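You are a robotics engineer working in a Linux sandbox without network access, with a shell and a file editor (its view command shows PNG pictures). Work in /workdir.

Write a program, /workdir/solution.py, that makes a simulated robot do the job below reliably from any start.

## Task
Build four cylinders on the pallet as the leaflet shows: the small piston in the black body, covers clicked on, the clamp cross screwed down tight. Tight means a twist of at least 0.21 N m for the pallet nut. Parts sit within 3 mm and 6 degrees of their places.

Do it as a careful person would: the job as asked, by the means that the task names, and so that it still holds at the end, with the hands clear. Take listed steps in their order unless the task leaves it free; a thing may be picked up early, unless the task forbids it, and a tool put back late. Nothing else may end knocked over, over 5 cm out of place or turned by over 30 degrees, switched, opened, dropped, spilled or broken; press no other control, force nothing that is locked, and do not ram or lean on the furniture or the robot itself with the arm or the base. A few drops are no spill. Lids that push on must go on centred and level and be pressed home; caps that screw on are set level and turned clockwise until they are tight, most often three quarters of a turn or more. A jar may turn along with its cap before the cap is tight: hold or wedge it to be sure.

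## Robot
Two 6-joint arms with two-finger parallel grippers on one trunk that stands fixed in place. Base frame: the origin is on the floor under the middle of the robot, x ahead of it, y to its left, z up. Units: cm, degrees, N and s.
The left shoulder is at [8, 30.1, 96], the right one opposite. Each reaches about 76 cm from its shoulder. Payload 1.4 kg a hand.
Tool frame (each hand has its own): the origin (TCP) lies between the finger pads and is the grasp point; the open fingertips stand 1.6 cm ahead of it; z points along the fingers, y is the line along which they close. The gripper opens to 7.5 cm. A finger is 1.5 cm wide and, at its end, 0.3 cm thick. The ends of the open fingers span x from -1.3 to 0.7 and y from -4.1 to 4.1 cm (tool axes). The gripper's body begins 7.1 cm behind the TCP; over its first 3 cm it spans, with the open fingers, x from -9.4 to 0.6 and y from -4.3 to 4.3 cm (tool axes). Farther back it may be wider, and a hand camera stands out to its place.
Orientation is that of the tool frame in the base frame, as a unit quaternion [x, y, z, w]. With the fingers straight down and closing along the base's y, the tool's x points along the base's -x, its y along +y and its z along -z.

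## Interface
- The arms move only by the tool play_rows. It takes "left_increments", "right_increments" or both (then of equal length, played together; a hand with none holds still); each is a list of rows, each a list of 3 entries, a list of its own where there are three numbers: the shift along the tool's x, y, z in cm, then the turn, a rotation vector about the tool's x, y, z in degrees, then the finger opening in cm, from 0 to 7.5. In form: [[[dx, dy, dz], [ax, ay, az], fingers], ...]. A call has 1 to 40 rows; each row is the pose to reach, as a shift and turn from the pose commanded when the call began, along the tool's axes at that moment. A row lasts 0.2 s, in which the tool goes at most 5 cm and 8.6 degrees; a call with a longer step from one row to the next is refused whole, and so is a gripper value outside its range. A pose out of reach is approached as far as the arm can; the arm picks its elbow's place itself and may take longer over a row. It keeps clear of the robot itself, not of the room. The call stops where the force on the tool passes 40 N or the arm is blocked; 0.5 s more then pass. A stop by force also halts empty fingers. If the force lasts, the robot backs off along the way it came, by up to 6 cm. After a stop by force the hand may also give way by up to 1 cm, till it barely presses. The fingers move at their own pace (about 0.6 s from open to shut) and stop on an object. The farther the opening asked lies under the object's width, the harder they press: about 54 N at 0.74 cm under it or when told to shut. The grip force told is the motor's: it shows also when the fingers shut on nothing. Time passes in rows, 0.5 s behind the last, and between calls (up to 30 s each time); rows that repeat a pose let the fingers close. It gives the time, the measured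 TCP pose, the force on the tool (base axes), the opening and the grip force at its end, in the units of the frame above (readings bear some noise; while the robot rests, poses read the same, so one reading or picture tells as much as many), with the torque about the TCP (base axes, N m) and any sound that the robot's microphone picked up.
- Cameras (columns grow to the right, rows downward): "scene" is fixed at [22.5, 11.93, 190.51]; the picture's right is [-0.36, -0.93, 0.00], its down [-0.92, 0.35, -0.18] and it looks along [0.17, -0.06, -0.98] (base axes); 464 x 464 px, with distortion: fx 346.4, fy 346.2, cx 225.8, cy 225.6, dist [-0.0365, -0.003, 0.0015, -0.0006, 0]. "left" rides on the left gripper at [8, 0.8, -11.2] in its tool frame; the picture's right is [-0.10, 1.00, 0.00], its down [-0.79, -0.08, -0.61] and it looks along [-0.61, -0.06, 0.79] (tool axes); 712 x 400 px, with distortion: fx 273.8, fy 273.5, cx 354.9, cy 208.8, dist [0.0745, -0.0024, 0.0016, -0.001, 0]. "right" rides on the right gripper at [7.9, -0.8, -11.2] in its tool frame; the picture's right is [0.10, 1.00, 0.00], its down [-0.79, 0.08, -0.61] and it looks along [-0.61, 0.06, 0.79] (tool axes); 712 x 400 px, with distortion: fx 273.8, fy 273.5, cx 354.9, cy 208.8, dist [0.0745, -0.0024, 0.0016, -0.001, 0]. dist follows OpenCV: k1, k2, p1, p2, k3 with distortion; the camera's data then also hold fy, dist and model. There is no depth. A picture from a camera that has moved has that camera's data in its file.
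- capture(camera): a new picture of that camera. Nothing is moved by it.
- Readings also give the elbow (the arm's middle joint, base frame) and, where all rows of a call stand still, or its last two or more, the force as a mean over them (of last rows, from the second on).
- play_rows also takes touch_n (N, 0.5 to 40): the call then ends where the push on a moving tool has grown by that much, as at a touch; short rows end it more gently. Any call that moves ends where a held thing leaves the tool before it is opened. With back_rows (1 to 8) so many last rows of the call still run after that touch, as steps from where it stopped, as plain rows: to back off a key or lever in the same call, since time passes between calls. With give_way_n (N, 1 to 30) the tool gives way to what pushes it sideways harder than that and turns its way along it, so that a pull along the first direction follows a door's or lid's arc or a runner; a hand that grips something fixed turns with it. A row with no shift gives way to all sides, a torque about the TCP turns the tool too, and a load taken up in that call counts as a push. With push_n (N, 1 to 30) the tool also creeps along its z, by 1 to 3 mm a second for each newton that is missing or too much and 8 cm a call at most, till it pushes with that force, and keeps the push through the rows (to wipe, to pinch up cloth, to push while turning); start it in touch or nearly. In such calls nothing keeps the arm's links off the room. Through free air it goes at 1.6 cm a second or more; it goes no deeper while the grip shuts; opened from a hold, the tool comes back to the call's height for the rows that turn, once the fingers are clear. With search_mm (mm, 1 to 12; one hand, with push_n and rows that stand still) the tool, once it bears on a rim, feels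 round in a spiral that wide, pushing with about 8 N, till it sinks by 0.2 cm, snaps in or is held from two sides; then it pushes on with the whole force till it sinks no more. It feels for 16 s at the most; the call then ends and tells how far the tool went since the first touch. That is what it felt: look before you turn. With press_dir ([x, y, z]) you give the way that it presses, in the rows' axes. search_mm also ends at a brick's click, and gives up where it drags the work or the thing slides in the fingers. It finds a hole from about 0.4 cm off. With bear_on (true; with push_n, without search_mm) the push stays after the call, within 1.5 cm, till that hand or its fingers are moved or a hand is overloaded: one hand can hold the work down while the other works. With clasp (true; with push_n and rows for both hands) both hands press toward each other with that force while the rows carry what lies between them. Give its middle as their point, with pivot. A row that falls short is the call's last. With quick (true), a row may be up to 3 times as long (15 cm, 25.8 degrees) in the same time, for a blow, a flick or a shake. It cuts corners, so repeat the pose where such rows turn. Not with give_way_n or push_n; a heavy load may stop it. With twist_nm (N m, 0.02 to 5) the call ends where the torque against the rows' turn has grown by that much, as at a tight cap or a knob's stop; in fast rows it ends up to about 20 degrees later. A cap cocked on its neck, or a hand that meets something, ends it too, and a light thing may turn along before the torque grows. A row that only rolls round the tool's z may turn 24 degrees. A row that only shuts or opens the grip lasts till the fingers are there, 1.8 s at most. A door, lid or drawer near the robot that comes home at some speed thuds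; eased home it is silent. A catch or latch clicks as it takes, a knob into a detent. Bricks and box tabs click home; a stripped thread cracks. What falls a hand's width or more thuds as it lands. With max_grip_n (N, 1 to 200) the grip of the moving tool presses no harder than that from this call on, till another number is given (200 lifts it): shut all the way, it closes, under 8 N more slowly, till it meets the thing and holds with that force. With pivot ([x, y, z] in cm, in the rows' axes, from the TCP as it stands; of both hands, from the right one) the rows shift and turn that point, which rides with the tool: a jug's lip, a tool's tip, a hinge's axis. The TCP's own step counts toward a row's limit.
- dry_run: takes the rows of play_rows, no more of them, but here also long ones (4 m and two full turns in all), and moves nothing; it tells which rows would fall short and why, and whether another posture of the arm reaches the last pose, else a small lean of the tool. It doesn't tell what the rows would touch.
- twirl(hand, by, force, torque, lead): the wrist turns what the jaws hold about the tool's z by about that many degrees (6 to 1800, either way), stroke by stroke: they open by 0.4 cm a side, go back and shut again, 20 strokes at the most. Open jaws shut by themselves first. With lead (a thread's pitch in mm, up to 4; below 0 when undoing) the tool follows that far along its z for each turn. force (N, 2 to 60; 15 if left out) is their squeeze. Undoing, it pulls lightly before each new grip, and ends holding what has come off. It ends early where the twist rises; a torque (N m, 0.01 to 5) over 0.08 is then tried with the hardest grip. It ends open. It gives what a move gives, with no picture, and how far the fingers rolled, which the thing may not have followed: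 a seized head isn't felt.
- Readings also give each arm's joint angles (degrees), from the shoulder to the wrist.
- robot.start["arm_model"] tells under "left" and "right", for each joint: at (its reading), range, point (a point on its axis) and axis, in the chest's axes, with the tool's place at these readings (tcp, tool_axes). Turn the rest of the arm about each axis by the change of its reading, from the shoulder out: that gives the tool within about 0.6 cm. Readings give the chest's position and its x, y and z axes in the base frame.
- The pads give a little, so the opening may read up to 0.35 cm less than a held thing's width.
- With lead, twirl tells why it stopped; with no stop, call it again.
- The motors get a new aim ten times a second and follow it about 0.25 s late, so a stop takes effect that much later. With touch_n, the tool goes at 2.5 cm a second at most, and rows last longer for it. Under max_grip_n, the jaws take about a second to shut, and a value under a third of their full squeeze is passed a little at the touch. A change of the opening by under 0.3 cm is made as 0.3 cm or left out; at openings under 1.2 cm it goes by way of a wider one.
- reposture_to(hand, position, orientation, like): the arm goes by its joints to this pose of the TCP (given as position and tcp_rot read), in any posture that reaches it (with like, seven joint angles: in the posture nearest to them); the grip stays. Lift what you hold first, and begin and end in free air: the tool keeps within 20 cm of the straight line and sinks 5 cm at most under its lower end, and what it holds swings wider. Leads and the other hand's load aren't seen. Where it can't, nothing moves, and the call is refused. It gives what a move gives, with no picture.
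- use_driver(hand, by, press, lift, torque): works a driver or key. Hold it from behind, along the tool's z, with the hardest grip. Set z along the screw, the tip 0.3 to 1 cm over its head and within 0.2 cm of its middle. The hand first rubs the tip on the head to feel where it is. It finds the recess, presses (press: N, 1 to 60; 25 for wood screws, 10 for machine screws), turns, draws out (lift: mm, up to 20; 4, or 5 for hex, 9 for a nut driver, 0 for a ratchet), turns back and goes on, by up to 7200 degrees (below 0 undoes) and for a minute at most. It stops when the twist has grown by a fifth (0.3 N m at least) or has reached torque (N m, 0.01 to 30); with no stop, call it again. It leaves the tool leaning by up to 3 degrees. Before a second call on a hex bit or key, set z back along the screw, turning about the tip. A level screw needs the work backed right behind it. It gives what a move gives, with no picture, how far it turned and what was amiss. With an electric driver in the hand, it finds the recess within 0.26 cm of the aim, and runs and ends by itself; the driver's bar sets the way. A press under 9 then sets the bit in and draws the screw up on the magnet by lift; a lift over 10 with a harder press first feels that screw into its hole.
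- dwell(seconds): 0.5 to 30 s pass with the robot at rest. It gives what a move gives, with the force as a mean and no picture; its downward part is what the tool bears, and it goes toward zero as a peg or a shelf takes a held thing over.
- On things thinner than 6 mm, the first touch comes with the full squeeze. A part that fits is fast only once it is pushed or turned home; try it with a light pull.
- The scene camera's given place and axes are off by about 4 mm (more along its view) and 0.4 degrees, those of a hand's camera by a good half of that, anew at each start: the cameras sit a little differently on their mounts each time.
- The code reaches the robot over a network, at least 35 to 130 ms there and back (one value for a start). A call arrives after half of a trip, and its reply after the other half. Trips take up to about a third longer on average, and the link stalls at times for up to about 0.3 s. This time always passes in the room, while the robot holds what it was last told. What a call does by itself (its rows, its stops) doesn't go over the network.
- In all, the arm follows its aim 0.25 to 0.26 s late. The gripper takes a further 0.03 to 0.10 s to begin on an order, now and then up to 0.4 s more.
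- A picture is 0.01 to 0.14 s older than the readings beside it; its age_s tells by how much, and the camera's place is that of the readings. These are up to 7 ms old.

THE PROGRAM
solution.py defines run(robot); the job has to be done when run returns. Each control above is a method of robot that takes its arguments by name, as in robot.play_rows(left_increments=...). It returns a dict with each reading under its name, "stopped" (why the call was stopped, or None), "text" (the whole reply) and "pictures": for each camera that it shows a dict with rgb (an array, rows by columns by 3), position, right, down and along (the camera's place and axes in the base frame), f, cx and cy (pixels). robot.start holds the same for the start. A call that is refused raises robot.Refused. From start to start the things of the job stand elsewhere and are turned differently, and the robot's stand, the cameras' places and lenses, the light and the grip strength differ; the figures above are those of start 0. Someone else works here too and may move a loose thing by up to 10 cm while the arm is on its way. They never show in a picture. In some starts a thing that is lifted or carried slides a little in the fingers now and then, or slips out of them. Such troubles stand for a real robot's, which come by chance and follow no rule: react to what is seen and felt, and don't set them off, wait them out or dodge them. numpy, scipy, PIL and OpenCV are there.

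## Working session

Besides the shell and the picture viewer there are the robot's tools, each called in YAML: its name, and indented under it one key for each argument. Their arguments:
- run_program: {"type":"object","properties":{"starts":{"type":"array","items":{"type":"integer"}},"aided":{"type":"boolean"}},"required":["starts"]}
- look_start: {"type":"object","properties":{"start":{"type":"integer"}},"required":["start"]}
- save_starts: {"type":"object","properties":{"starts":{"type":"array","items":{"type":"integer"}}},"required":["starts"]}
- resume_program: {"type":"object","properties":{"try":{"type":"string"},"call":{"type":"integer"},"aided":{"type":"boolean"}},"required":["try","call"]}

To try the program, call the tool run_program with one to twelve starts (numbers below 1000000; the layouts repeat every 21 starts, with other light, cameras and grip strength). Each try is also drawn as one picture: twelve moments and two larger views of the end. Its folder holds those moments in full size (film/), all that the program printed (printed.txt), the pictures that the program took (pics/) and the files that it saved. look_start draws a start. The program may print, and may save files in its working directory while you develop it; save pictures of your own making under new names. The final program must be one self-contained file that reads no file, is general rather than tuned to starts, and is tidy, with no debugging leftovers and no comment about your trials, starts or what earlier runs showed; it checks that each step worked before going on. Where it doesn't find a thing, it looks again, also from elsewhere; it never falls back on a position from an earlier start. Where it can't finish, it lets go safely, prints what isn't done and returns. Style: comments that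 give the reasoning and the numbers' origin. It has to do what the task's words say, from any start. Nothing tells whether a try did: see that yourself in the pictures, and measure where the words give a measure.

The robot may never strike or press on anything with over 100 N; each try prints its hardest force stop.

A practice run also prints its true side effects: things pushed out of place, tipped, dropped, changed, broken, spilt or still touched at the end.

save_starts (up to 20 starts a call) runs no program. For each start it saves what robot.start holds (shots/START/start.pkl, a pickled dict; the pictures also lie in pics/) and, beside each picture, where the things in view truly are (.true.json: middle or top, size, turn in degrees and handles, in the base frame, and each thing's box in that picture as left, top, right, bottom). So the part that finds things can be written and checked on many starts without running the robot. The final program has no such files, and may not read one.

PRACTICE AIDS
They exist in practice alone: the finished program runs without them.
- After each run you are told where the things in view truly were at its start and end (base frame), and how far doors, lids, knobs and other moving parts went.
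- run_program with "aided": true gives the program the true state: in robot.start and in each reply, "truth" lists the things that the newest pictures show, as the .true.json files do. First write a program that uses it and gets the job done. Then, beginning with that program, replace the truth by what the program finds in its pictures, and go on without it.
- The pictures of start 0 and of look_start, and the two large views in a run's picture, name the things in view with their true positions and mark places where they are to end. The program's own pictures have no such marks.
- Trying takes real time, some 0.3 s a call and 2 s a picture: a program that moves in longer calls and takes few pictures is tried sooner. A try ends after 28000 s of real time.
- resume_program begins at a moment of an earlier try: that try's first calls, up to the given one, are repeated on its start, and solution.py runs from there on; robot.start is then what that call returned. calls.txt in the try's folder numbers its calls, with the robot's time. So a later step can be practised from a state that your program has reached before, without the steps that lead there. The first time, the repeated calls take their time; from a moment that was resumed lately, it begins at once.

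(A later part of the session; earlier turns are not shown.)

run_program:
  starts: [2104,2101]
  aided: true

```text
start 2104: the program ran to its end; ended at 1049 s after 777 calls; force stops 0; side effects: none; picture: runs/029_start2104/film.png
truly, at the start (base frame, cm): cylinder pallet middle [60.0, 34.8, 78.0], turned 105.0 degrees; cylinder body middle [61.7, 53.5, 75.6], turned 37.0 degrees; large piston middle [71.9, -19.1, 76.3], turned -19.0 degrees; return spring middle [36.9, 23.5, 74.8], turned 81.0 degrees; cylinder body middle [39.5, 44.6, 75.6], turned -10.0 degrees; small piston middle [47.6, -6.1, 76.3], turned 97.0 degrees; return spring middle [39.8, -8.6, 74.8], turned -121.0 degrees; cylinder body middle [46.3, 36.1, 75.6], turned -79.0 degrees; large piston middle [38.7, 5.5, 76.3], turned -28.0 degrees; return spring middle [45.5, -20.3, 74.8], turned -109.0 degrees; cylinder body middle [50.3, 51.4, 75.6], turned 64.0 degrees; large piston middle [34.2, -8.7, 76.3], turned -50.0 degrees; return spring middle [54.7, -29.4, 74.8], turned -83.0 degrees; clamp cross middle [61.6, -6.7, 75.1], turned -115.0 degrees; cylinder cover middle [41.2, 16.5, 74.7], turned -50.0 degrees; cylinder cover middle [35.8, 35.8, 74.7], turned -121.0 degrees
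truly, at the end (base frame, cm): cylinder pallet middle [56.5, 12.0, 79.0], turned -90.0 degrees; cylinder body middle [53.1, 8.6, 77.4], turned 7.0 degrees; cylinder body middle [59.9, 8.6, 77.4], turned -76.0 degrees; cylinder body middle [53.2, 15.4, 77.4], turned -109.0 degrees; large piston middle [53.1, 8.6, 78.5], turned -16.0 degrees; cylinder body middle [60.0, 15.3, 77.4], turned 53.0 degrees; large piston middle [60.0, 15.4, 78.5], turned -10.0 degrees; clamp cross middle [56.6, 12.0, 81.1], turned -90.0 degrees; cylinder cover middle [59.9, 8.6, 79.2], turned -54.0 degrees; cylinder cover middle [53.1, 8.6, 79.2], turned -136.0 degrees; cylinder cover middle [60.0, 15.3, 79.2], turned 42.0 degrees; cylinder cover middle [53.2, 15.4, 79.2], turned 114.0 degrees; pallet nut middle [56.5, 12.0, 83.5], turned 158.0 degrees; green patch lead middle [55.4, 73.0, 74.3]
The four cylinders are built: 4 clicks were heard, and the nut took 0.41 N m.
real 1321 cpu 78

start 2101: the program ran to its end; ended at 1049 s after 824 calls; force stops 0; side effects: none; picture: runs/029_start2101/film.png
truly, at the start (base frame, cm): cylinder pallet middle [56.9, 26.0, 78.0], turned 94.0 degrees; cylinder body middle [44.6, 35.3, 75.6], turned 94.0 degrees; large piston middle [42.3, -32.3, 76.3], turned -118.0 degrees; return spring middle [33.7, -32.3, 74.8], turned 137.0 degrees; cylinder body middle [43.4, 22.6, 75.6], turned 54.0 degrees; small piston middle [41.3, 14.1, 76.3], turned 121.0 degrees; return spring middle [46.9, -0.9, 74.8], turned 4.0 degrees; cylinder body middle [62.5, 38.6, 75.6], turned 81.0 degrees; large piston middle [52.2, -42.8, 76.3], turned -156.0 degrees; return spring middle [39.6, -27.8, 74.8], turned 13.0 degrees; cylinder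 body middle [68.3, 4.4, 75.6], turned -68.0 degrees; large piston middle [44.3, -41.1, 76.3], turned -149.0 degrees; return spring middle [38.2, -35.4, 74.8], turned -87.0 degrees; clamp cross middle [62.0, -24.1, 75.1], turned -141.0 degrees; cylinder cover middle [49.8, 41.8, 74.7], turned 107.0 degrees; cylinder cover middle [43.0, -7.4, 74.7], turned -166.0 degrees
truly, at the end (base frame, cm): cylinder pallet middle [56.5, 2.0, 79.0], turned -90.0 degrees; cylinder body middle [53.1, -1.4, 77.4], turned 83.0 degrees; large piston middle [53.0, -1.4, 78.5], turned -83.0 degrees; cylinder body middle [59.9, -1.5, 77.4], turned 73.0 degrees; small piston middle [59.9, -1.4, 78.5], turned 101.0 degrees; cylinder body middle [53.2, 5.4, 77.4], turned 46.0 degrees; large piston middle [60.0, 5.3, 78.5], turned -100.0 degrees; cylinder body middle [60.0, 5.3, 77.4], turned -108.0 degrees; clamp cross middle [56.5, 2.0, 81.1], turned -91.0 degrees; cylinder cover middle [60.0, 5.3, 79.2], turned 42.0 degrees; cylinder cover middle [59.9, -1.5, 79.2], turned -152.0 degrees; cylinder cover middle [53.1, -1.4, 79.2], turned 17.0 degrees; cylinder cover middle [53.2, 5.4, 79.2], turned 122.0 degrees; pallet nut middle [56.5, 2.0, 83.5], turned 127.0 degrees; green patch lead middle [47.2, 63.0, 74.3]; green patch lead middle [55.4, 63.0, 74.3]
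The four cylinders are built: 4 clicks were heard, and the nut took 0.36 N m.
real 1317 cpu 76
```

```bash
cd /workdir; ls; ls runs | tail -30; wc -l src/*; cat build.sh
```

```text
__pycache__
build.sh
dev.py
dev_tail.py
ex_base.py
old
pics
runs
shots
solution.py
src
start0
tmp
027_start91
028_start2100
028_start2101
028_start2102
028_start2103
028_start2104
028_start2105
028_start2106
028_start2107
028_start2108
028_start2109
028_start2110
028_start2111
029_start2101
029_start2104
sol012.py
sol014.py
sol016.py
sol017.py
sol019.py
sol020.py
sol021.py
sol022.py
sol023.py
sol024.py
sol025.py
sol026.py
sol027.py
sol028.py
sol029.py
    22 src/s00_head.py
    76 src/s10_geom.py
   123 src/s20_shape.py
   191 src/s30_parts.py
   215 src/s40_fit.py
    60 src/s45_hand.py
   106 src/s50_kin.py
   239 src/s55_find.py
   420 src/s60_world.py
    73 src/s65_room.py
   243 src/s70_arm.py
   319 src/s75_plan.py
   705 src/s80_job.py
  2792 total
#!/bin/bash
# build.sh [extra file]: the development build; "final": without the harness
cd /workdir
if [ "$1" = final ]; then cat src/s*.py | grep -v -e '^ *note(' -e '# dev$' > solution.py; else cat src/s*.py $1 dev_tail.py > solution.py; fi
python -m py_compile solution.py && wc -l solution.py
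```

```bash
cd /workdir; ls runs/028_start2101 runs/028_start2101/film; cat runs/028_start2101/printed.txt; wc -l runs/028_start2101/calls.txt; ls runs/028_start2101/pics | wc -l
```

```text
runs/028_start2101:
calls.txt
film
film.png
pics
printed.txt
solution.py

runs/028_start2101/film:
00_0s.png
01_48s.png
02_85s.png
03_123s.png
04_174s.png
05_240s.png
06_298s.png
07_416s.png
08_570s.png
09_702s.png
10_820s.png
11_912s.png
Stopped, since no large piston is within reach.  Not done: the pistons, the springs, the covers clicked on, the clamp cross, the nut screwed tight.
768 runs/028_start2101/calls.txt
482
```

```bash
cd /workdir; cat src/s80_job.py
```

```text
# ---------------------------------------------------------------- the job

# How far a part that was just let go may be from where it should be: cm and degrees.
UNSEATED = np.array([0.05, 0.05, 0.3, 1.5, 1.5, 0.3])
# How well three views tell the pose of a part that doesn't stand upright.
LYING = (0.15, 0.15, 0.15, 3, 3, 3)
# The twist (N m) to read beyond the idle one.  The task asks for 0.21; the joints' friction may feign 0.1 more.
TIGHT = 0.36


class Seat:
    """Where a part belongs: over a point of another thing.  Heights are those of its underside in that thing's frame:
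    at home, where it first meets something on the way down, and where the fingers let it go.  From up to slack above
    that, it falls or is pressed the rest of the way."""

    def __init__(self, kind, parent, spot, home, entry, release=None, slack=0.3):
        self.kind, self.parent, self.spot, self.slack = kind, parent, spot, slack
        self.home, self.entry, self.release = home, entry, home if release is None else release
        self.thing = None

    def at(self, height):
        return self.parent.at @ pose((*self.spot, height))

    def landings(self):
        """The poses in which a part may end that falls straight onto the seat."""
        poses = [self.at(height) for height in {self.home, self.release}]
        # A piston's head may jam in the bore, at 12 degrees if small and up to 22 if large, or lodge aslant in its
        # mouth.  Each way has the height about which it leans, the lean, and the place of its foot from there.
        ways = ((0.9, 12, (0, 0, -0.36)), (1.05, 22, (0, 0, -0.36)), (2.1, 45, (-0.4, 0, -0.2)))
        for height, lean, foot in ways if self.kind in PISTONS else ():
            poses += [self.at(height) @ pose(axes=turn(UP * yaw) @ turn([0, lean, 0])) @ pose(foot)
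                      for yaw in range(0, 360, 24)]
        return poses

    def holds(self, at):
        """Whether a part at this pose has found the way in, so that it needs only to be helped home."""
        askew = abs(wrap(yaw_of(at) - yaw_of(self.parent.at), self.kind.period)) if self.kind.period else 0
        return (norm((at - self.at(0))[:2, 3]) < 0.4 and at[2, 3] < self.at(self.entry)[2, 3] + 0.2 and askew < 5
                and lean_of(at) < (30 if self.kind in PISTONS else 20))

    def fits(self, at):
        """Whether a part at this pose is home.
        The task allows 0.3 cm and 6 degrees; a picture tells them to 0.1 cm and a degree."""
        off = (at - self.at(self.home))[:3, 3]
        return norm(off[:2]) < 0.25 and off[2] < 0.2 and lean_of(at) < 4


class Job:
    # Where each hand looks from: the bearing (outward) and distance from its arm's root, the height, the yaw off that
    # bearing and the tilt.  The first views show the base plate, and the postures differ enough to tell the errors.
    OUTLOOKS = ((-25, 47, 92, -25, 15), (-38, 41, 95, 0, 5), (-48, 32, 95, 25, -8), (-12, 27, 95, 0, -12),
                (22, 33, 95, 10, 0), (3, 45, 95, 0, 12))
    PARK = (25, 30, 97, 0, 0)

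    def __init__(self, robot):
        self.world = World()
        self.arms = [Arm(robot, self.world, name) for name in ("left", "right")]
        self.planner = Planner(self.world, self.arms)
        self.parked, self.helped, self.twist = set(), [], 0.0
        self.to_do = ["the pallet on the pins", "the bodies in their rings", "the pistons", "the springs",
                      "the covers clicked on", "the clamp cross", "the nut screwed tight"]

    @staticmethod
    def outlook(arm, bearing, distance, height, yaw, tilt):
        place = root_of(arm.side) * [1, 1, 0] + turn(UP * arm.side * bearing)[:, 0] * distance + UP * height
        return pose(place, orient(arm.side * (bearing + yaw), tilt))

    def park(self, arm):
        if arm not in self.parked:
            arm.travel(self.outlook(arm, *self.PARK), self.planner.room())
            self.parked.add(arm)

    def travel(self, arm, goal, opening=None):
        """Only one arm works at a time; the other waits at its own side."""
        self.park(self.arms[arm is self.arms[0]])
        self.parked.discard(arm)
        arm.travel(goal, self.planner.room(), opening)

    def working(self):
        return min(self.arms, key=lambda arm: arm in self.parked)

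    def survey(self):
        """Finds each camera's place on its hand, the base plate, the arms' errors and the parts."""
        world = self.world
        # The hands start high above the bench, but one may be in the other's way.
        for arm in self.arms:
            arm.play(line(arm.aim, self.outlook(arm, *self.PARK), 4.6))
        for askew in (0, -12, 12):
            shots = [(arm.eye, *shot) for arm in self.arms for shot in self.sweep(arm, askew)]
            # All else is measured against the base plate, so a picture that shows it comes first.
            for k, shot in enumerate(shots):
                for base in world.discover(world.open_view(*shot), [BASE])[:1]:
                    base.placed, votes = True, 0
                    for view in (world.open_view(*shot) for shot in shots[k:] + shots[:k]):
                        world.learn(view)
                        votes += world.judge_pins(view, base) if base in view.poses and view.shows(base) else 0
                        world.discover(view, KINDS[1:])
                    base.at = base.at @ upright(0, 0, 0, 0 if votes > 0 else 180)
                    world.mark_safe()
                    note("counts", [(k.name, len(self.world.all_of(k))) for k in KINDS if len(self.world.all_of(k)) != k.count])
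                    return
        raise Hopeless("the base plate isn't to be seen")

    def sweep(self, arm, askew):
        """One hand's round of pictures, each with its reading.  They also tell where its camera sits."""
        shots = []
        for bearing, *rest in self.OUTLOOKS:
            rows = line(arm.aim, self.outlook(arm, bearing + askew, *rest), 4.6)
            arm.play(rows + rows[-1:])
            shots.append(arm.picture())
        arm.play(line(arm.aim, self.outlook(arm, *self.PARK), 4.6))
        self.parked.add(arm)
        arm.eye.mount = fit_mount([Picture(data) for data, _ in shots], arm.eye.given_mount, arm.width)
        note("mount", step_of(arm.eye.given_mount @ inv(arm.eye.mount)))
        return shots

    def look(self, arm, scatter=None):
        """A picture from where the hand is.  What isn't where it was, or is still missing, is looked for in it."""
        view = arm.look(scatter)
        kinds = [kind for kind in KINDS
                 if sum(not t.misses for t in self.world.all_of(kind)) < kind.count and kind not in self.world.dropped]
        if kinds:
            self.world.discover(view, kinds)
        return view

    def look_at(self, place, yaw=0, scatter=None):
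        """A picture of a place on the bench, taken from 15 cm before it by the nearer arm."""
        arm = min(self.arms, key=lambda arm: norm((place[:2] - root_of(arm.side)[:2])) - 6 * (arm not in self.parked))
        out = place[:2] - root_of(arm.side)[:2]
        bearing = np.degrees(np.arctan2(out[1], out[0]))
        distance = np.clip(norm(out) - 8, 26, 58)
        # The camera, 8 cm behind and 11 cm above the tool, looks 38 degrees farther ahead than the fingers point.
        sight = np.degrees(np.arctan2(norm(out) - distance + 8, 25))
        tilt = np.clip(sight - 30 + np.clip(distance - 42, 0, 20), -15, 30)
        at = self.outlook(arm, arm.side * bearing, distance, 89, 0, tilt)
        spin = upright(*place[:2], 0, yaw) @ inv(upright(*place[:2], 0))
        self.travel(arm, arm.within_reach(spin @ at), 7.5)
        return self.look(arm, scatter)

    def peer(self, place, yaw):
        """A picture of a place from 21 cm, where there is room for that."""
        posture = self.planner.view_posture(place, yaw, self.working())
        if not posture:
            return self.look_at(place, yaw)
        self.travel(*posture, 7.5)
        return self.look(posture[0])

    def free(self, kind):
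        return [t for t in self.world.all_of(kind) if not (t.placed or t.misses)]

    def outposts(self, kind, count):
        """Places and yaws to look for a part from: round where the last ones have gone, then all over the bench."""
        near = [place + by for place in self.world.gone.get(kind, [])[-count:]
                for by in ((0, 0), (-7, 7), (-7, -7), (8, 0))]
        bench = [np.array([x, y], float) for y in (52, 32, 12, -8, -28, -48) for x in (30, 48, 66)]
        return [(place, yaw) for places in (near, bench) for yaw in (0, 35, -35) for place in places]

    def spot_fallen(self, view, kind, place, checked, seats=()):
        """The part that this view shows lying about, or None.
        One outline suits many poses, so three more views decide."""
        world = self.world
        first = world.loose_search(view, kind)
        for _ in range(3):
            at = world.discover_fallen([first], kind, place, 18, seats, checked=checked)
            if at is None:
                return None
            note("FALLEN?", kind.name, at[:3, 3], "lean %.0f" % lean_of(at))
            spot = carry(at, UP * kind.height / 2)
            look = self.look_at if kind.period else self.peer
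            searches = [world.loose_search(look(spot, yaw), kind) for yaw in (40, 0, -40)]
            at = world.discover_fallen(searches, kind, spot[:2], 5, seats, [at])
            if len(self.free(kind)) + world.placed(kind) >= kind.count:
                return None
            if at is not None:
                note("FALLEN", kind.name, at[:3, 3], "lean %.0f" % lean_of(at))
                thing = world.add(kind, at)
                if kind.fallen(at):
                    world.lay(thing, at, LYING)
                else:
                    world.put(thing, pose((*at[:2, 3], TABLE_Z), at[:3, :3]), 0.2)
                return thing
            checked.append(spot[:2])
        return None

    def trace(self, seat=None):
        """Looks where the parts that have just fallen are.  Returns the one that has fallen into the seat, or None."""
        world, lucky = self.world, None
        while world.dropped:
            kind, checked = world.dropped[-1], []
            seats = seat.landings() if seat and seat.kind is kind else []
            found = (self.spot_fallen(self.look_at(place, yaw), kind, place, checked, seats)
                     for place, yaw in self.outposts(kind, 1))
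            thing = next(filter(None, found), None)
            if thing and seats and seat.holds(thing.at):
                world.put(thing, thing.at, 0.1)
                thing.placed, lucky = True, thing
            world.dropped.pop()
        return lucky

    def find(self, kind):
        """Looks for a free part, standing or fallen."""
        for thing in [t for t in self.world.all_of(kind) if t.misses]:
            self.world.gone.setdefault(kind, []).append(thing.at[:2, 3])
        checked = []
        for place, yaw in self.outposts(kind, 2):
            view = self.look_at(place, yaw)
            if self.free(kind) or self.spot_fallen(view, kind, place, checked) or self.free(kind):
                return
        raise Hopeless(f"no {kind.name} is to be seen")

    def make_way(self, things, most):
        """The cheapest hop that makes one of these parts easier to take, or None.
        Each gets so many such hops at most."""
        hops = {self.planner.make_way(thing): thing for thing in things if self.helped.count(thing) < most}
        hop = cheapest(hops)
        if hop:
            self.helped.append(hops[hop])
        return hop

    def choose(self, seat, askew):
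        """The first hop for the free part of the right kind that is easiest to bring.  A fallen one comes first, since
        it may lie in the way."""
        kind, planner = seat.kind, self.planner
        if not self.free(kind):
            self.find(kind)
        goal, rise = seat.at(seat.release), seat.entry - seat.release + HOVER
        for fallen in (True, False):
            things = [thing for thing in self.free(kind) if kind.fallen(thing.at) == fallen]
            steady = [thing for thing in things if lean_of(thing.at) < 35]
            hop = cheapest(planner.plan(thing, goal, rise, False, askew) for thing in steady)
            if not (hop and hop.cost < HOP_COST + 2):
                hop = (cheapest(planner.plan(thing, goal, rise, True, askew) for thing in steady)
                       or cheapest(planner.stand_up(thing) for thing in things if fallen and not kind.period)
                       or self.make_way(steady, 4))
            if hop:
                return hop
        raise Hopeless(f"no {kind.name} is within reach")

    def take(self, hop):
        """Closes the fingers on the part.
        Returns False where it or its neighbours weren't where they had been seen."""
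        thing, arm, kind, eye = hop.thing, hop.arm, hop.thing.kind, hop.arm.eye
        note("HOP", thing.kind.name, thing.at[:2, 3], arm.name, "cost %.1f" % hop.cost, "tilt %.0f" % (180 - lean_of(hop.axes)), "yaw %.0f" % (yaw_of(hop.axes) % 360 - 180), type(hop.grip).__name__, "lean %.0f to %.0f" % (lean_of(thing.at), lean_of(hop.goal)), hop.goal[:3, 3], hop.last)
        planned = thing.at

        def grip():
            return arm.within_reach(hop.grip.pose(thing.at, hop.axes), 51.55)

        def as_planned(view):
            gap = self.planner.room_round(thing).clearance(grip(), hand_points(arm.width))
            note("gap", gap, "miss", (arm.tool() - grip())[:3, 3])
            return (view.shows(thing) and thing in self.world.things and thing.kind is kind and gap > 0.1
                    and norm((thing.at - planned)[:2, 3]) < 1.5 and norm(turn_of(inv(planned) @ thing.at)) < 20)

        def lies_otherwise(view):
            across, along = coils(view.picture, inv(view.camera()) @ thing.at, view.hand())
            note("coils", across / along)
            return across < 1.1 * along

        self.world.stir(thing, 0.1)
        above = max(4.5, kind.height - hop.grip.height + 1.5)
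        self.travel(arm, arm.within_reach(moved(grip(), UP * above)), hop.grip.opening)
        if not as_planned(self.look(arm)):
            return False
        if arm.go(moved(grip(), UP * 0.5), 1.2):
            raise Trouble(f"the hand met something over the {kind.name}")
        arm.settle(grip(), 0.8 * hop.grip.slack, 0.8 * hop.grip.slack)
        view = self.look(arm)
        if not as_planned(view):
            return False
        wrong = kind is SPRING and lies_otherwise(view)
        if not wrong:
            arm.settle(grip(), hop.grip.slack, hop.grip.slack)
            arm.grip(0)
        if wrong or not -0.5 < arm.width - kind.width < 0.2:
            arm.grip(hop.grip.opening)
            self.world.drop(thing)
            return False
        # The fingers centre the part between them.
        hold = inv(arm.tool()) @ thing.at
        axis_at_pads = carry(hold, UP * (hop.grip.height + 0.7))
        note("taken", kind.name, "width", arm.width, "off", axis_at_pads)
< truncated lines 283-395 >
...ome) if share >= least_share(SPRING) and count >= 3 else None
            # A piston that leans toward the camera or away from it looks too low or too high.
            home = at is not None and seat.fits(at) and at[2, 3] >= seat.at(seat.home)[2, 3] - 0.25
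            if thing.kind in PISTONS and not home:
                return self.stance(thing, seat)
            if at is not None:
                return at
        return None

    def stance(self, piston, seat):
        """A piston's pose from three close views of its rod, or None.  Unless it leans, it has slid home by itself."""
        top = seat.at(seat.home + 0.7 * piston.kind.height)[:3, 3]
        searches = [self.world.loose_search(self.peer(top, yaw), piston.kind, [piston]) for yaw in (40, 0, -40)]
        fits = [LooseFit(searches, piston.kind, at, landing_spread(at)) for at in seat.landings()]
        best = max(fits, key=LooseFit.merit)
        note("STANCE", best.share, best.count, best.count and lean_of(best.at))
        if best.share < least_share(piston.kind):
            return None
        return best.at if lean_of(best.at) > 6 else seat.at(seat.home)

    def straighten(self, piston, seat):
        """Sets a piston upright that has jammed in its bore; pulled out, it could lift the body.
        Returns False if it can't."""
        hop = self.planner.straighten(piston, seat.at(seat.home + 0.15))
        if not (hop and self.take(hop)):
            return False
        try:
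            hop.arm.go(hop.goal @ inv(hop.arm.eye.hold), 0.3, learn=0)
            self.lower(hop.arm, lambda up: moved(hop.goal @ inv(hop.arm.eye.hold), UP * up), 0, 0.3)
        finally:
            self.let_go(hop.arm)
        self.world.put(piston, seat.at(seat.home), 0.1)
        hop.arm.rise(3.5)
        return True

    def seated(self, thing, seat, snaps):
        """Looks whether the part that was let go sits at home, and helps it there while it doesn't."""
        kind = thing.kind
        for attempt in range(4):
            at = self.seen_at(thing, seat)
            if at is None:
                note("NOT SEEN", kind.name)
                self.world.drop(thing)
                return False
            home = seat.at(seat.home)[2, 3]
            note("stands", kind.name, (at - seat.at(seat.home))[:3, 3], "lean %.1f" % lean_of(at))
            clicked = kind is not COVER or self.snaps() > snaps or attempt and at[2, 3] < home + 0.1
            if clicked and seat.fits(at):
                thing.at[2, 3] = home
                return True
            if kind is NUT:
                raise Trouble(f"the nut sticks {at[2, 3] - home:.1f} cm above the clamp cross")
            if attempt == 3 or not seat.holds(at):
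                break
            if kind in PISTONS:
                self.world.lay(thing, at, LYING)
                helped = self.straighten(thing, seat)
            else:
                thing.at[2, 3] = max(at[2, 3], home)
                # Covers snap at 15 to 25 N; whatever else hangs needs only a nudge.
                helped = self.press(thing, (12, 16, 20, 24, 28) if kind is COVER else (4 + 3 * attempt,))
            if not helped:
                break
            if self.snaps() > snaps:
                thing.at[2, 3] = home
        self.world.lay(thing, at)
        thing.placed = False
        return False

    def start_thread(self, arm):
        """Turns the nut up to 60 degrees in the grip that brought it, so that it can be let go."""
        nut, hold = arm.tool() @ arm.eye.hold, arm.eye.hold
        arcs = [nut @ upright(0, 0, -0.15, -by) @ inv(hold) for by in np.arange(7.5, 61, 7.5)]
        stretch, spare = arm.strain(np.array(arcs))
        count = max(1, np.cumprod((stretch < 50.5) & (spare > 3)).sum())
        arm.play([arm.trimmed(arm.errors.read(arm.within_reach(at))) for at in arcs[:count]], twist_nm=0.15)

    def screw_down(self, nut, seat):
        """Turns the nut clockwise about the post, stroke by stroke, till it is tight."""
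        arm, tilt, end, start = self.planner.strokes(seat.at(seat.home)[:3, 3])

        def yaw_now():
            return wrap(yaw_of(arm.tool()) + 180)

        def at(yaw, up=0.0):
            return Grip(NUT).pose(pose((*seat.at(0)[:2, 3], nut.at[2, 3] + up)), orient(yaw, tilt))

        def arc(yaws, up=0.0):
            return [arm.trimmed(arm.errors.read(at(yaw, up))) for yaw in yaws]

        def steps(to, step):
            return np.linspace(yaw_now(), to, int(abs(to - yaw_now()) / step) + 2)[1:]

        def twist():
            """The mean of the last two readings, since each bears the joints' friction."""
            return np.mean(([0, 0] + twists)[-2:])

        note("strokes", arm.name, tilt, start, end)
        self.travel(arm, arm.within_reach(at(start, 3.0)), NUT.width + SWING_GAP)
        self.look(arm, {nut: UNSEATED})
        arm.go(at(start, 0.4), 0.8)
        idle, twists, turned = [], [], 0.0
        # The thread is 0.75 cm long at a pitch of 0.125 cm: six turns.
        while turned < 9 * 360:
            view = self.look(arm, {nut: UNSEATED})
            nut.at[2, 3] = view.poses.get(nut, nut.at)[2, 3]
            note("STROKE", "turned %.0f" % turned, "height %.2f" % (nut.at - seat.parent.at)[2, 3], idle[-1:])
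            arm.settle(at(start), 0.12, 0.2, 3)
            arm.grip(0)
            if not -0.5 < arm.width - NUT.width < 0.2:
                raise Trouble("the fingers missed the nut")
            # The twist grows by 0.017 N m a degree once the nut bears, so the last bit is felt in small steps.
            if twists or arm.play(arc(steps(end, 7.5), -0.15), twist_nm=0.15):
                for _ in range(40):
                    if yaw_now() < end + 3 or twist() > TIGHT:
                        break
                    arm.play(arc([yaw_now() - 4 - 6 * max(twists[-1:] + [0])]))
                    twists.append(arm.torque[2] - np.median(idle or [0.05]))
                    note("twist", yaw_now(), twists[-1])
            else:
                idle.append(arm.torque[2])
            stroke, self.twist = start - yaw_now(), twist()
            if twists:
                arm.play([arm.reading])
                twists = twists if twists[-1] > 0.1 else []
            arm.grip(NUT.width + SWING_GAP)
            turned += stroke
            nut.at[2, 3] = max(nut.at[2, 3] - 0.125 * stroke / 360, seat.at(seat.home)[2, 3])
            if self.twist > TIGHT:
                arm.rise(3.5)
                return
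            arm.play(arc(np.r_[steps(start - 6, 8.0), start - 2, start, start]))
        raise Trouble("the nut doesn't get tight")

    def deliver(self, hop, seat):
        """Carries the part in the fingers to its seat and lets it go there."""
        thing, arm = hop.thing, hop.arm
        try:
            self.insert(arm, seat, yaw_of(hop.goal))
            if thing.kind is NUT:
                self.start_thread(arm)
        except Dropped:
            # If it was already on its way into the seat, it has most likely fallen in.
            off = (arm.tool() @ arm.eye.hold - seat.at(seat.entry))[:3, 3]
            if norm(off[:2]) > 0.3 or off[2] > 0:
                raise
        self.let_go(arm)
        thing.placed = True
        self.world.stir(seat.parent, 0.03)
        if thing.kind not in (COVER, NUT):
            thing.at[2, 3] = seat.at(seat.home)[2, 3]
        arm.rise(3.5)

    def put_down(self, arm, at):
        """Leaves the part in the fingers at this pose.  One that leans will settle, and has to be looked for again."""
        thing = arm.eye.load

        def aim(above):
            # At a steep tilt, making up for a part that hangs askew would bring the camera down on the bench.
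            clear = carry(at @ inv(arm.eye.hold), HOUSING)[:, 2].min() > TABLE_Z + 0.15
            return arm.within_reach(moved(at @ inv(arm.eye.hold if clear else arm.eye.first), UP * above), 51.55)

        self.travel(arm, arm.within_reach(aim(HOVER)))
        self.look(arm)
        arm.go(aim(1.0), 0.5)
        arm.go(aim(0.4), 0.5, 0.7)
        if not self.lower(arm, aim, 0, 0.4):
            raise Trouble(f"something is under the {thing.kind.name}")
        self.let_go(arm)
        thing.at[2, 3] = at[2, 3]
        if thing.kind.fallen(at):
            self.world.drop(thing)
        arm.rise(3.5)
        self.look(arm)

    def recover(self, arm, origin):
        """Gets the hand empty after a trouble: a part that it still holds goes back where it came from."""
        eye = arm.eye
        for _ in range(3):
            thing = eye.load
            try:
                if thing and arm.width < 0.4:
                    note("DROPPED", thing.kind.name, (arm.tool() @ eye.hold)[:3, 3])
                    thing.at, eye.load = arm.tool() @ eye.hold, None
                    self.world.drop(thing)
                elif thing and arm.width < eye.girth - 0.6:
                    # The pallet has slid so far that the fingers have caught its post by the thin end.
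                    note("THREAD", arm.width)
                    eye.girth = arm.width
                    slide = SHOULDER + 0.7 - carry(inv(eye.hold), PAD)[2]
                    eye.first = eye.taken = eye.hold = eye.hold @ pose(-UP * slide)
                if eye.load:
                    arm.rise(3.0)
                    self.look(arm)
                    self.put_down(arm, origin)
                return
            except Trouble:
                note("RECOVER", __import__("sys").exception())
                continue
        if eye.load:
            # As a last resort it is set down on whatever is under it.
            thing = eye.load
            arm.go(moved(arm.tool(), UP * (TABLE_Z - thing.kind.lowest(arm.tool() @ eye.hold))), 0.5, touch_n=6)
            self.let_go(arm)
            self.world.drop(thing)

    def carry_out(self, hop, seat=None):
        """One hop.  Whatever goes wrong in it, the hand is empty afterwards."""
        try:
            if self.take(hop):
                hop.arm.go(moved(hop.arm.tool(), UP * 1.2), 0.6, learn=0)
                self.look(hop.arm)
                self.deliver(hop, seat) if hop.last else self.put_down(hop.arm, hop.goal)
            else:
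                self.world.in_vain.append((hop.thing.kind, hop.thing.at[:2, 3]))
        except Trouble:
            self.recover(self.working(), hop.thing.at)
            raise

    def bring(self, seat):
        """Brings a part to its seat.  After a failure, grips from another side are liked best."""
        thing, failures, snaps = None, 0, self.snaps()
        for _ in range(24):
            try:
                thing = self.trace(seat) or thing
                if not (thing in self.world.things and thing.placed):
                    hop = self.choose(seat, (0, 30, -30)[failures % 3])
                    thing = hop.thing
                    self.carry_out(hop, seat)
                if thing.placed and seat.kind is NUT:
                    self.screw_down(thing, seat)
                if thing.placed and self.seated(thing, seat, snaps):
                    seat.thing = thing
                    return
            except Trouble as trouble:
                note("FAILURE", trouble)
                failures += 1
                if failures == 8 or isinstance(trouble, Hopeless):
                    raise
                self.draw_back()
        raise Trouble(f"the {seat.kind.name} doesn't stay in its place")

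    def draw_back(self):
        """Opens the empty hand a little and lifts it off whatever it has met."""
        arm = self.working()
        if arm not in self.parked and arm.tool()[2, 3] < TABLE_Z + 12:
            arm.grip(arm.width + 0.6)
            arm.rise(3.0)

    def draw_in(self):
        """Brings those parts nearer that the growing work could put out of reach."""
        for _ in range(8):
            try:
                self.trace()
                room = self.planner.final_room()
                needed = [t for kind in KINDS[2:] if self.world.placed(kind) < kind.count for t in self.free(kind)]
                hop = self.make_way([t for t in needed if not t.kind.fallen(t.at)
                                     and self.planner.least_cost(t.kind, t.at, room) > HOP_COST], 2)
                if not hop:
                    return
                self.carry_out(hop)
            except Trouble:
                note("FAILURE", __import__("sys").exception())
                self.draw_back()

    def fill(self, seats):
        """The far seats come first, so that the hand needn't reach over what it has just placed."""
        self.draw_in()
        for seat in sorted(seats, key=lambda seat: -seat.at(0)[0, 3]):
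            self.bring(seat)
        del self.to_do[0]
        return [seat.thing for seat in seats]

    def build(self):
        """The leaflet's steps, in its order."""
        middle, rod_top = (0, 0), BORE_FLOOR + LARGE_PISTON.height
        # The heights of entry are those of the pins' tips, the rings' rims and the chamfer in the bore.
        [pallet] = self.fill([Seat(PALLET, self.world.all_of(BASE)[0], middle, BASE_TOP, 2.51)])
        bodies = self.fill([Seat(BODIES[stuff], pallet, spot, DECK, 1.56) for spot, stuff in NESTS])
        self.fill([Seat(SMALL_PISTON if body.kind is BODIES[BLACK] else LARGE_PISTON, body, middle, BORE_FLOOR, 2.8,
                        slack=0.8) for body in bodies])
        # The fingers can't follow a spring into the body, so it drops down the rod from the rim.
        self.fill([Seat(SPRING, body, middle, BORE_FLOOR + HEAD_TOP, rod_top, BODY_TOP) for body in bodies])
        # A cover is let go with its plug 0.15 cm in the body, and pressed home from above.
        self.fill([Seat(COVER, body, middle, BODY_TOP - PLUG, rod_top, BODY_TOP - 0.15) for body in bodies])
        # The cross comes down to the covers.  The nut meets its thread at 7.8 cm, and bears on the hub at 7.12.
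        self.fill([Seat(CROSS, pallet, middle, 4.9, POST_TOP)])
        self.fill([Seat(NUT, pallet, middle, 7.12, POST_TOP, 7.8, 0.2)])

    def retire(self):
        """Takes the hands away from the work, empty, whatever has happened before."""
        for arm in sorted(self.arms, key=lambda arm: arm in self.parked):
            try:
                if arm.eye.load:
                    self.recover(arm, arm.eye.load.at)
                self.draw_back()
                self.park(arm)
            except Trouble as trouble:
                print(f"The {arm.name} hand isn't back at its side, since {trouble}.")


def run(robot):
    job = Job(robot)
    try:
        job.survey()
        job.build()
        print(f"The four cylinders are built: {job.snaps()} clicks were heard, and the nut took {job.twist:.2f} N m.")
    except Exception as trouble:
        print(f"Stopped, since {trouble}.  Not done: {', '.join(job.to_do)}.")
        note("TROUBLE", trouble, "" if isinstance(trouble, Trouble) else __import__("traceback").format_exc())
    job.retire()
```

View /workdir/runs/028_start2101/film.png

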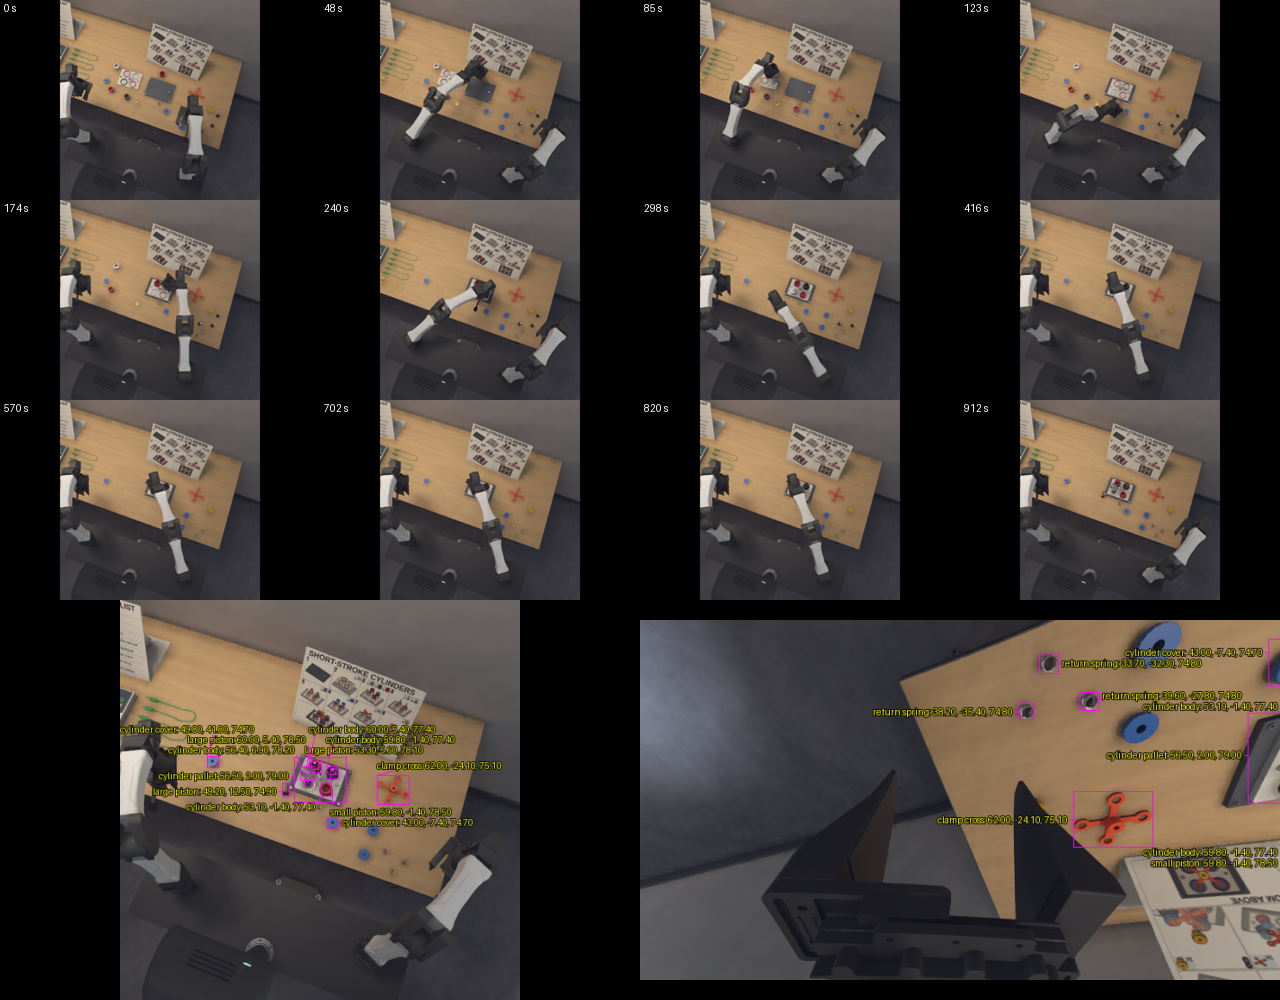

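```bash
cd /workdir; sed -n 283,395p src/s80_job.py; head -5 runs/028_start2101/calls.txt; awk 'NR>=290 && NR<=470' runs/028_start2101/calls.txt | cut -c1-110 | awk '{printf "%s | ", $0} NR%3==0{print ""}' | head -70
```

```text
        eye.load, eye.girth = thing, kind.width
        eye.first = eye.taken = eye.hold = moved(hold, (0, -axis_at_pads[1], 0))
        return True

    def insert(self, arm, seat, yaw):
        """Lowers the part in the fingers onto its seat, turned to about that yaw."""
        eye, kind = arm.eye, seat.kind
        outward = arm.outward(seat.at(0))

        def aim(height):
            at = seat.at(height)
            askew = wrap(yaw_of(at) - yaw, kind.period) if kind.period else 0
            return upright(*at[:3, 3] + offset, yaw + askew) @ inv(eye.hold)

        # On a rim the soft arm slides outward sooner than inward, so the first aim lies a little short.
        offset = -0.05 * outward
        self.travel(arm, arm.within_reach(aim(seat.entry + HOVER)))
        for along, across in ((-0.05, 0), (-0.05, 0), (-0.25, 0), (0.15, 0), (-0.05, 0.22), (-0.05, -0.22)):
            offset = along * outward + across * np.cross(UP, outward)
            self.line_up(arm, lambda above: aim(seat.entry + above))
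            first = max(seat.entry - 0.6, seat.release)
            if self.lower(arm, aim, first, min(seat.slack, 0.3)):
                # From here on the part is guided.  Pulling it up again could lift what it sits in.
                if first > seat.release:
                    self.lower(arm, aim, seat.release, seat.slack)
                return
            arm.go(arm.within_reach(aim(seat.entry + HOVER + 0.3)), 0.8, learn=0)
        raise Trouble(f"the {kind.name} doesn't go in")

    def line_up(self, arm, aim):
        """Comes down in steps to just over the seat, each step making up for what the last one missed.
        Friction holds the joints back by the same amount only while they keep their direction,
        so after a miss at the end the part is lifted and comes down anew."""
        for last in (False, False, True):
            self.look(arm)
            arm.go(aim(1.35), 0.5)
            arm.go(aim(0.9), 0.5)
            self.look(arm)
            arm.go(aim(0.55), 0.5, 0.7)
            arm.go(aim(0.22), 0.5, 0.6)
            miss = (arm.tool() - aim(0.22))[:3, 3]
            note("m4", miss)
            if norm(miss[:2]) < 0.13 or last:
                return
            arm.go(arm.within_reach(aim(HOVER + 0.3)), 0.8, learn=0)

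    def lower(self, arm, aim, goal, slack):
        """Goes down till the part is within slack of the goal's height.  Returns False if it stays held up."""
        def above():
            return (arm.tool() - aim(goal))[2, 3]

        for attempt in range(3):
            if attempt == 2:
                # It may have slid down in the fingers, and be lower than it is thought to be.
                self.look(arm)
            if attempt and above() > slack:
                note("wiggle", above())
                arm.wiggle(aim(goal + above()))
            stopped = arm.go(aim(goal - 0.05), 0.35, learn=0)
            note("down to", goal, (arm.tool() - aim(goal))[:3, 3])
            if stopped or above() < slack:
                return not stopped
        return False

    def let_go(self, arm):
        thing = arm.eye.load
        self.world.put(thing, arm.tool() @ arm.eye.hold, 0.1)
        arm.eye.load = None
        arm.grip(thing.kind.width + LEAVE_GAP)

    def press(self, thing, forces):
        """Presses on the part's top with both fingertips, harder and harder till it snaps.
        Returns False if it can't."""
        opening, top = thing.kind.press
        posture = self.planner.press_posture(thing.at[:3, 3] + UP * top, opening, self.working())
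        if not posture:
            return False
        arm, axes = posture
        snaps = arm.snaps

        def aim(above):
            return tip_pose(thing.at[:3, 3] + UP * (top + above), axes)

        note("PRESS", thing.kind.name, arm.name, "tilt %.0f" % (180 - lean_of(aim(0))))
        self.travel(arm, arm.within_reach(aim(HOVER + 0.6)), opening)
        self.look(arm, {thing: UNSEATED})
        for above in (1.4, 0.8, 0.3):
            arm.go(aim(above), 0.5)
        arm.wiggle(aim(0))
        rest = arm.aim
        for force in forces:
            if arm.snaps > snaps or arm.play(line(arm.aim, arm.pressing(aim(-0.1), force), 0.9, 2.5)):
                break
            note("pressed", force, (arm.tool() - aim(0))[:3, 3])
        if not arm.halted:
            arm.play(line(arm.aim, rest, 1.5))
        arm.rise(3.0)
        return True

    def snaps(self):
        return sum(arm.snaps for arm in self.arms)

    def seen_at(self, thing, seat):
        """The part's pose as the hand over it sees it, or else from two other sides; None if it isn't there.  Of a
        spring only the top shows, and the rod leaves it no other place than its seat."""
        for yaw in (None, 30, -30):
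            scatter = {thing: UNSEATED}
            view = self.look_at(thing.at[:2, 3], yaw, scatter) if yaw else self.look(self.working(), scatter)
            at = view.poses.get(thing) if view.shows(thing) else None
            if thing.kind is SPRING:
                share, count, _ = self.world.confirm(view, SPRING, seat.at(seat.home), [thing])
                note("spring", share, count)
                at = seat.at(seat.home) if share >= least_share(SPRING) and count >= 3 else None
1 1.4 s play_rows
2 3.0 s play_rows
3 5.8 s play_rows
4 5.8 s capture
5 6.0 s capture
290 297.1 s play_rows | 291 297.2 s capture | 292 297.3 s capture | 
293 298.4 s play_rows | 294 299.4 s play_rows | 295 299.5 s capture | 
296 299.6 s capture | 297 303.9 s play_rows | 298 304.1 s capture | 
299 304.1 s capture | 300 305.3 s play_rows | 301 306.1 s play_rows | 
302 306.2 s capture | 303 306.3 s capture | 304 307.2 s play_rows | 
305 308.0 s play_rows | 306 309.2 s play_rows | 307 311.0 s play_rows | 
308 311.8 s play_rows | 309 313.2 s play_rows | 310 313.3 s capture | 
311 317.4 s play_rows | 312 317.5 s capture | 313 319.0 s play_rows | 
314 319.8 s play_rows | 315 320.6 s play_rows | 316 321.4 s play_rows | 
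317 321.5 s capture | 318 322.7 s play_rows | 319 323.7 s play_rows | 
320 323.8 s capture | 321 329.7 s play_rows | 322 329.8 s capture | 
323 330.9 s play_rows | 324 331.9 s play_rows | 325 332.2 s capture | 
326 333.3 s play_rows | 327 334.1 s play_rows | 328 335.3 s play_rows | 
329 337.1 s play_rows | 330 338.1 s play_rows | 331 339.7 s play_rows | 
332 339.8 s capture | 333 342.5 s play_rows | 334 342.6 s capture | 
335 345.2 s play_rows | 336 345.2 s capture | 337 347.8 s play_rows | 
338 347.9 s capture | 339 354.7 s play_rows | 340 358.3 s play_rows | 
341 358.4 s capture | 342 362.9 s play_rows | 343 365.5 s play_rows | 
344 365.6 s capture | 345 367.3 s play_rows | 346 368.1 s play_rows | 
347 368.9 s play_rows | 348 369.7 s play_rows | 349 370.5 s play_rows | 
350 370.6 s capture | 351 371.6 s play_rows | 352 372.6 s play_rows | 
353 373.8 s play_rows | 354 373.9 s capture | 355 379.5 s play_rows | 
356 379.6 s capture | 357 381.1 s play_rows | 358 382.2 s play_rows | 
359 382.3 s capture | 360 383.9 s play_rows | 361 384.8 s play_rows | 
362 386.0 s play_rows | 363 386.1 s capture | 364 387.4 s play_rows | 
365 388.2 s play_rows | 366 388.3 s capture | 367 389.5 s play_rows | 
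368 390.3 s play_rows | 369 391.6 s play_rows | 370 391.6 s capture | 
371 393.2 s play_rows | 372 394.2 s play_rows | 373 394.3 s capture | 
374 395.5 s play_rows | 375 396.3 s play_rows | 376 397.5 s play_rows | 
377 401.3 s play_rows | 378 402.7 s play_rows | 379 402.8 s capture | 
380 407.2 s play_rows | 381 408.8 s play_rows | 382 410.2 s play_rows | 
383 410.2 s capture | 384 411.7 s play_rows | 385 412.5 s play_rows | 
386 412.6 s capture | 387 413.8 s play_rows | 388 414.6 s play_rows | 
389 415.8 s play_rows | 390 415.9 s capture | 391 417.5 s play_rows | 
392 418.5 s play_rows | 393 418.6 s capture | 394 420.0 s play_rows | 
395 420.8 s play_rows | 396 422.0 s play_rows | 397 422.1 s capture | 
398 423.5 s play_rows | 399 424.5 s play_rows | 400 424.6 s capture | 
401 425.9 s play_rows | 402 426.7 s play_rows | 403 427.9 s play_rows | 
404 431.7 s play_rows | 405 433.1 s play_rows | 406 433.2 s capture | 
407 437.6 s play_rows | 408 439.1 s play_rows | 409 440.6 s play_rows | 
410 440.6 s capture | 411 442.1 s play_rows | 412 443.4 s play_rows | 
413 443.5 s capture | 414 444.6 s play_rows | 415 445.5 s play_rows | 
416 446.8 s play_rows | 417 446.9 s capture | 418 448.4 s play_rows | 
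419 449.2 s play_rows | 420 449.3 s capture | 421 450.6 s play_rows | 
422 451.4 s play_rows | 423 452.8 s play_rows | 424 456.6 s play_rows | 
425 458.0 s play_rows | 426 458.1 s capture | 427 462.3 s play_rows | 
428 463.8 s play_rows | 429 465.2 s play_rows | 430 465.3 s capture | 
431 466.8 s play_rows | 432 468.0 s play_rows | 433 468.1 s capture | 
434 469.5 s play_rows | 435 470.5 s play_rows | 436 471.9 s play_rows | 
437 475.7 s play_rows | 438 477.3 s play_rows | 439 477.4 s capture | 
440 481.7 s play_rows | 441 483.1 s play_rows | 442 484.5 s play_rows | 
443 484.6 s capture | 444 486.0 s play_rows | 445 486.8 s play_rows | 
446 486.9 s capture | 447 488.2 s play_rows | 448 489.0 s play_rows | 
449 490.4 s play_rows | 450 494.3 s play_rows | 451 495.7 s play_rows | 
452 495.7 s capture | 453 499.9 s play_rows | 454 501.3 s play_rows | 
455 502.7 s play_rows | 456 502.8 s capture | 457 504.4 s play_rows | 
458 505.4 s play_rows | 459 505.4 s capture | 460 507.1 s play_rows | 
461 507.9 s play_rows | 462 509.1 s play_rows | 463 509.2 s capture | 
464 510.7 s play_rows | 465 511.5 s play_rows | 466 511.6 s capture | 
467 512.9 s play_rows | 468 513.6 s play_rows | 469 515.0 s play_rows | 
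470 518.9 s play_rows | 
```

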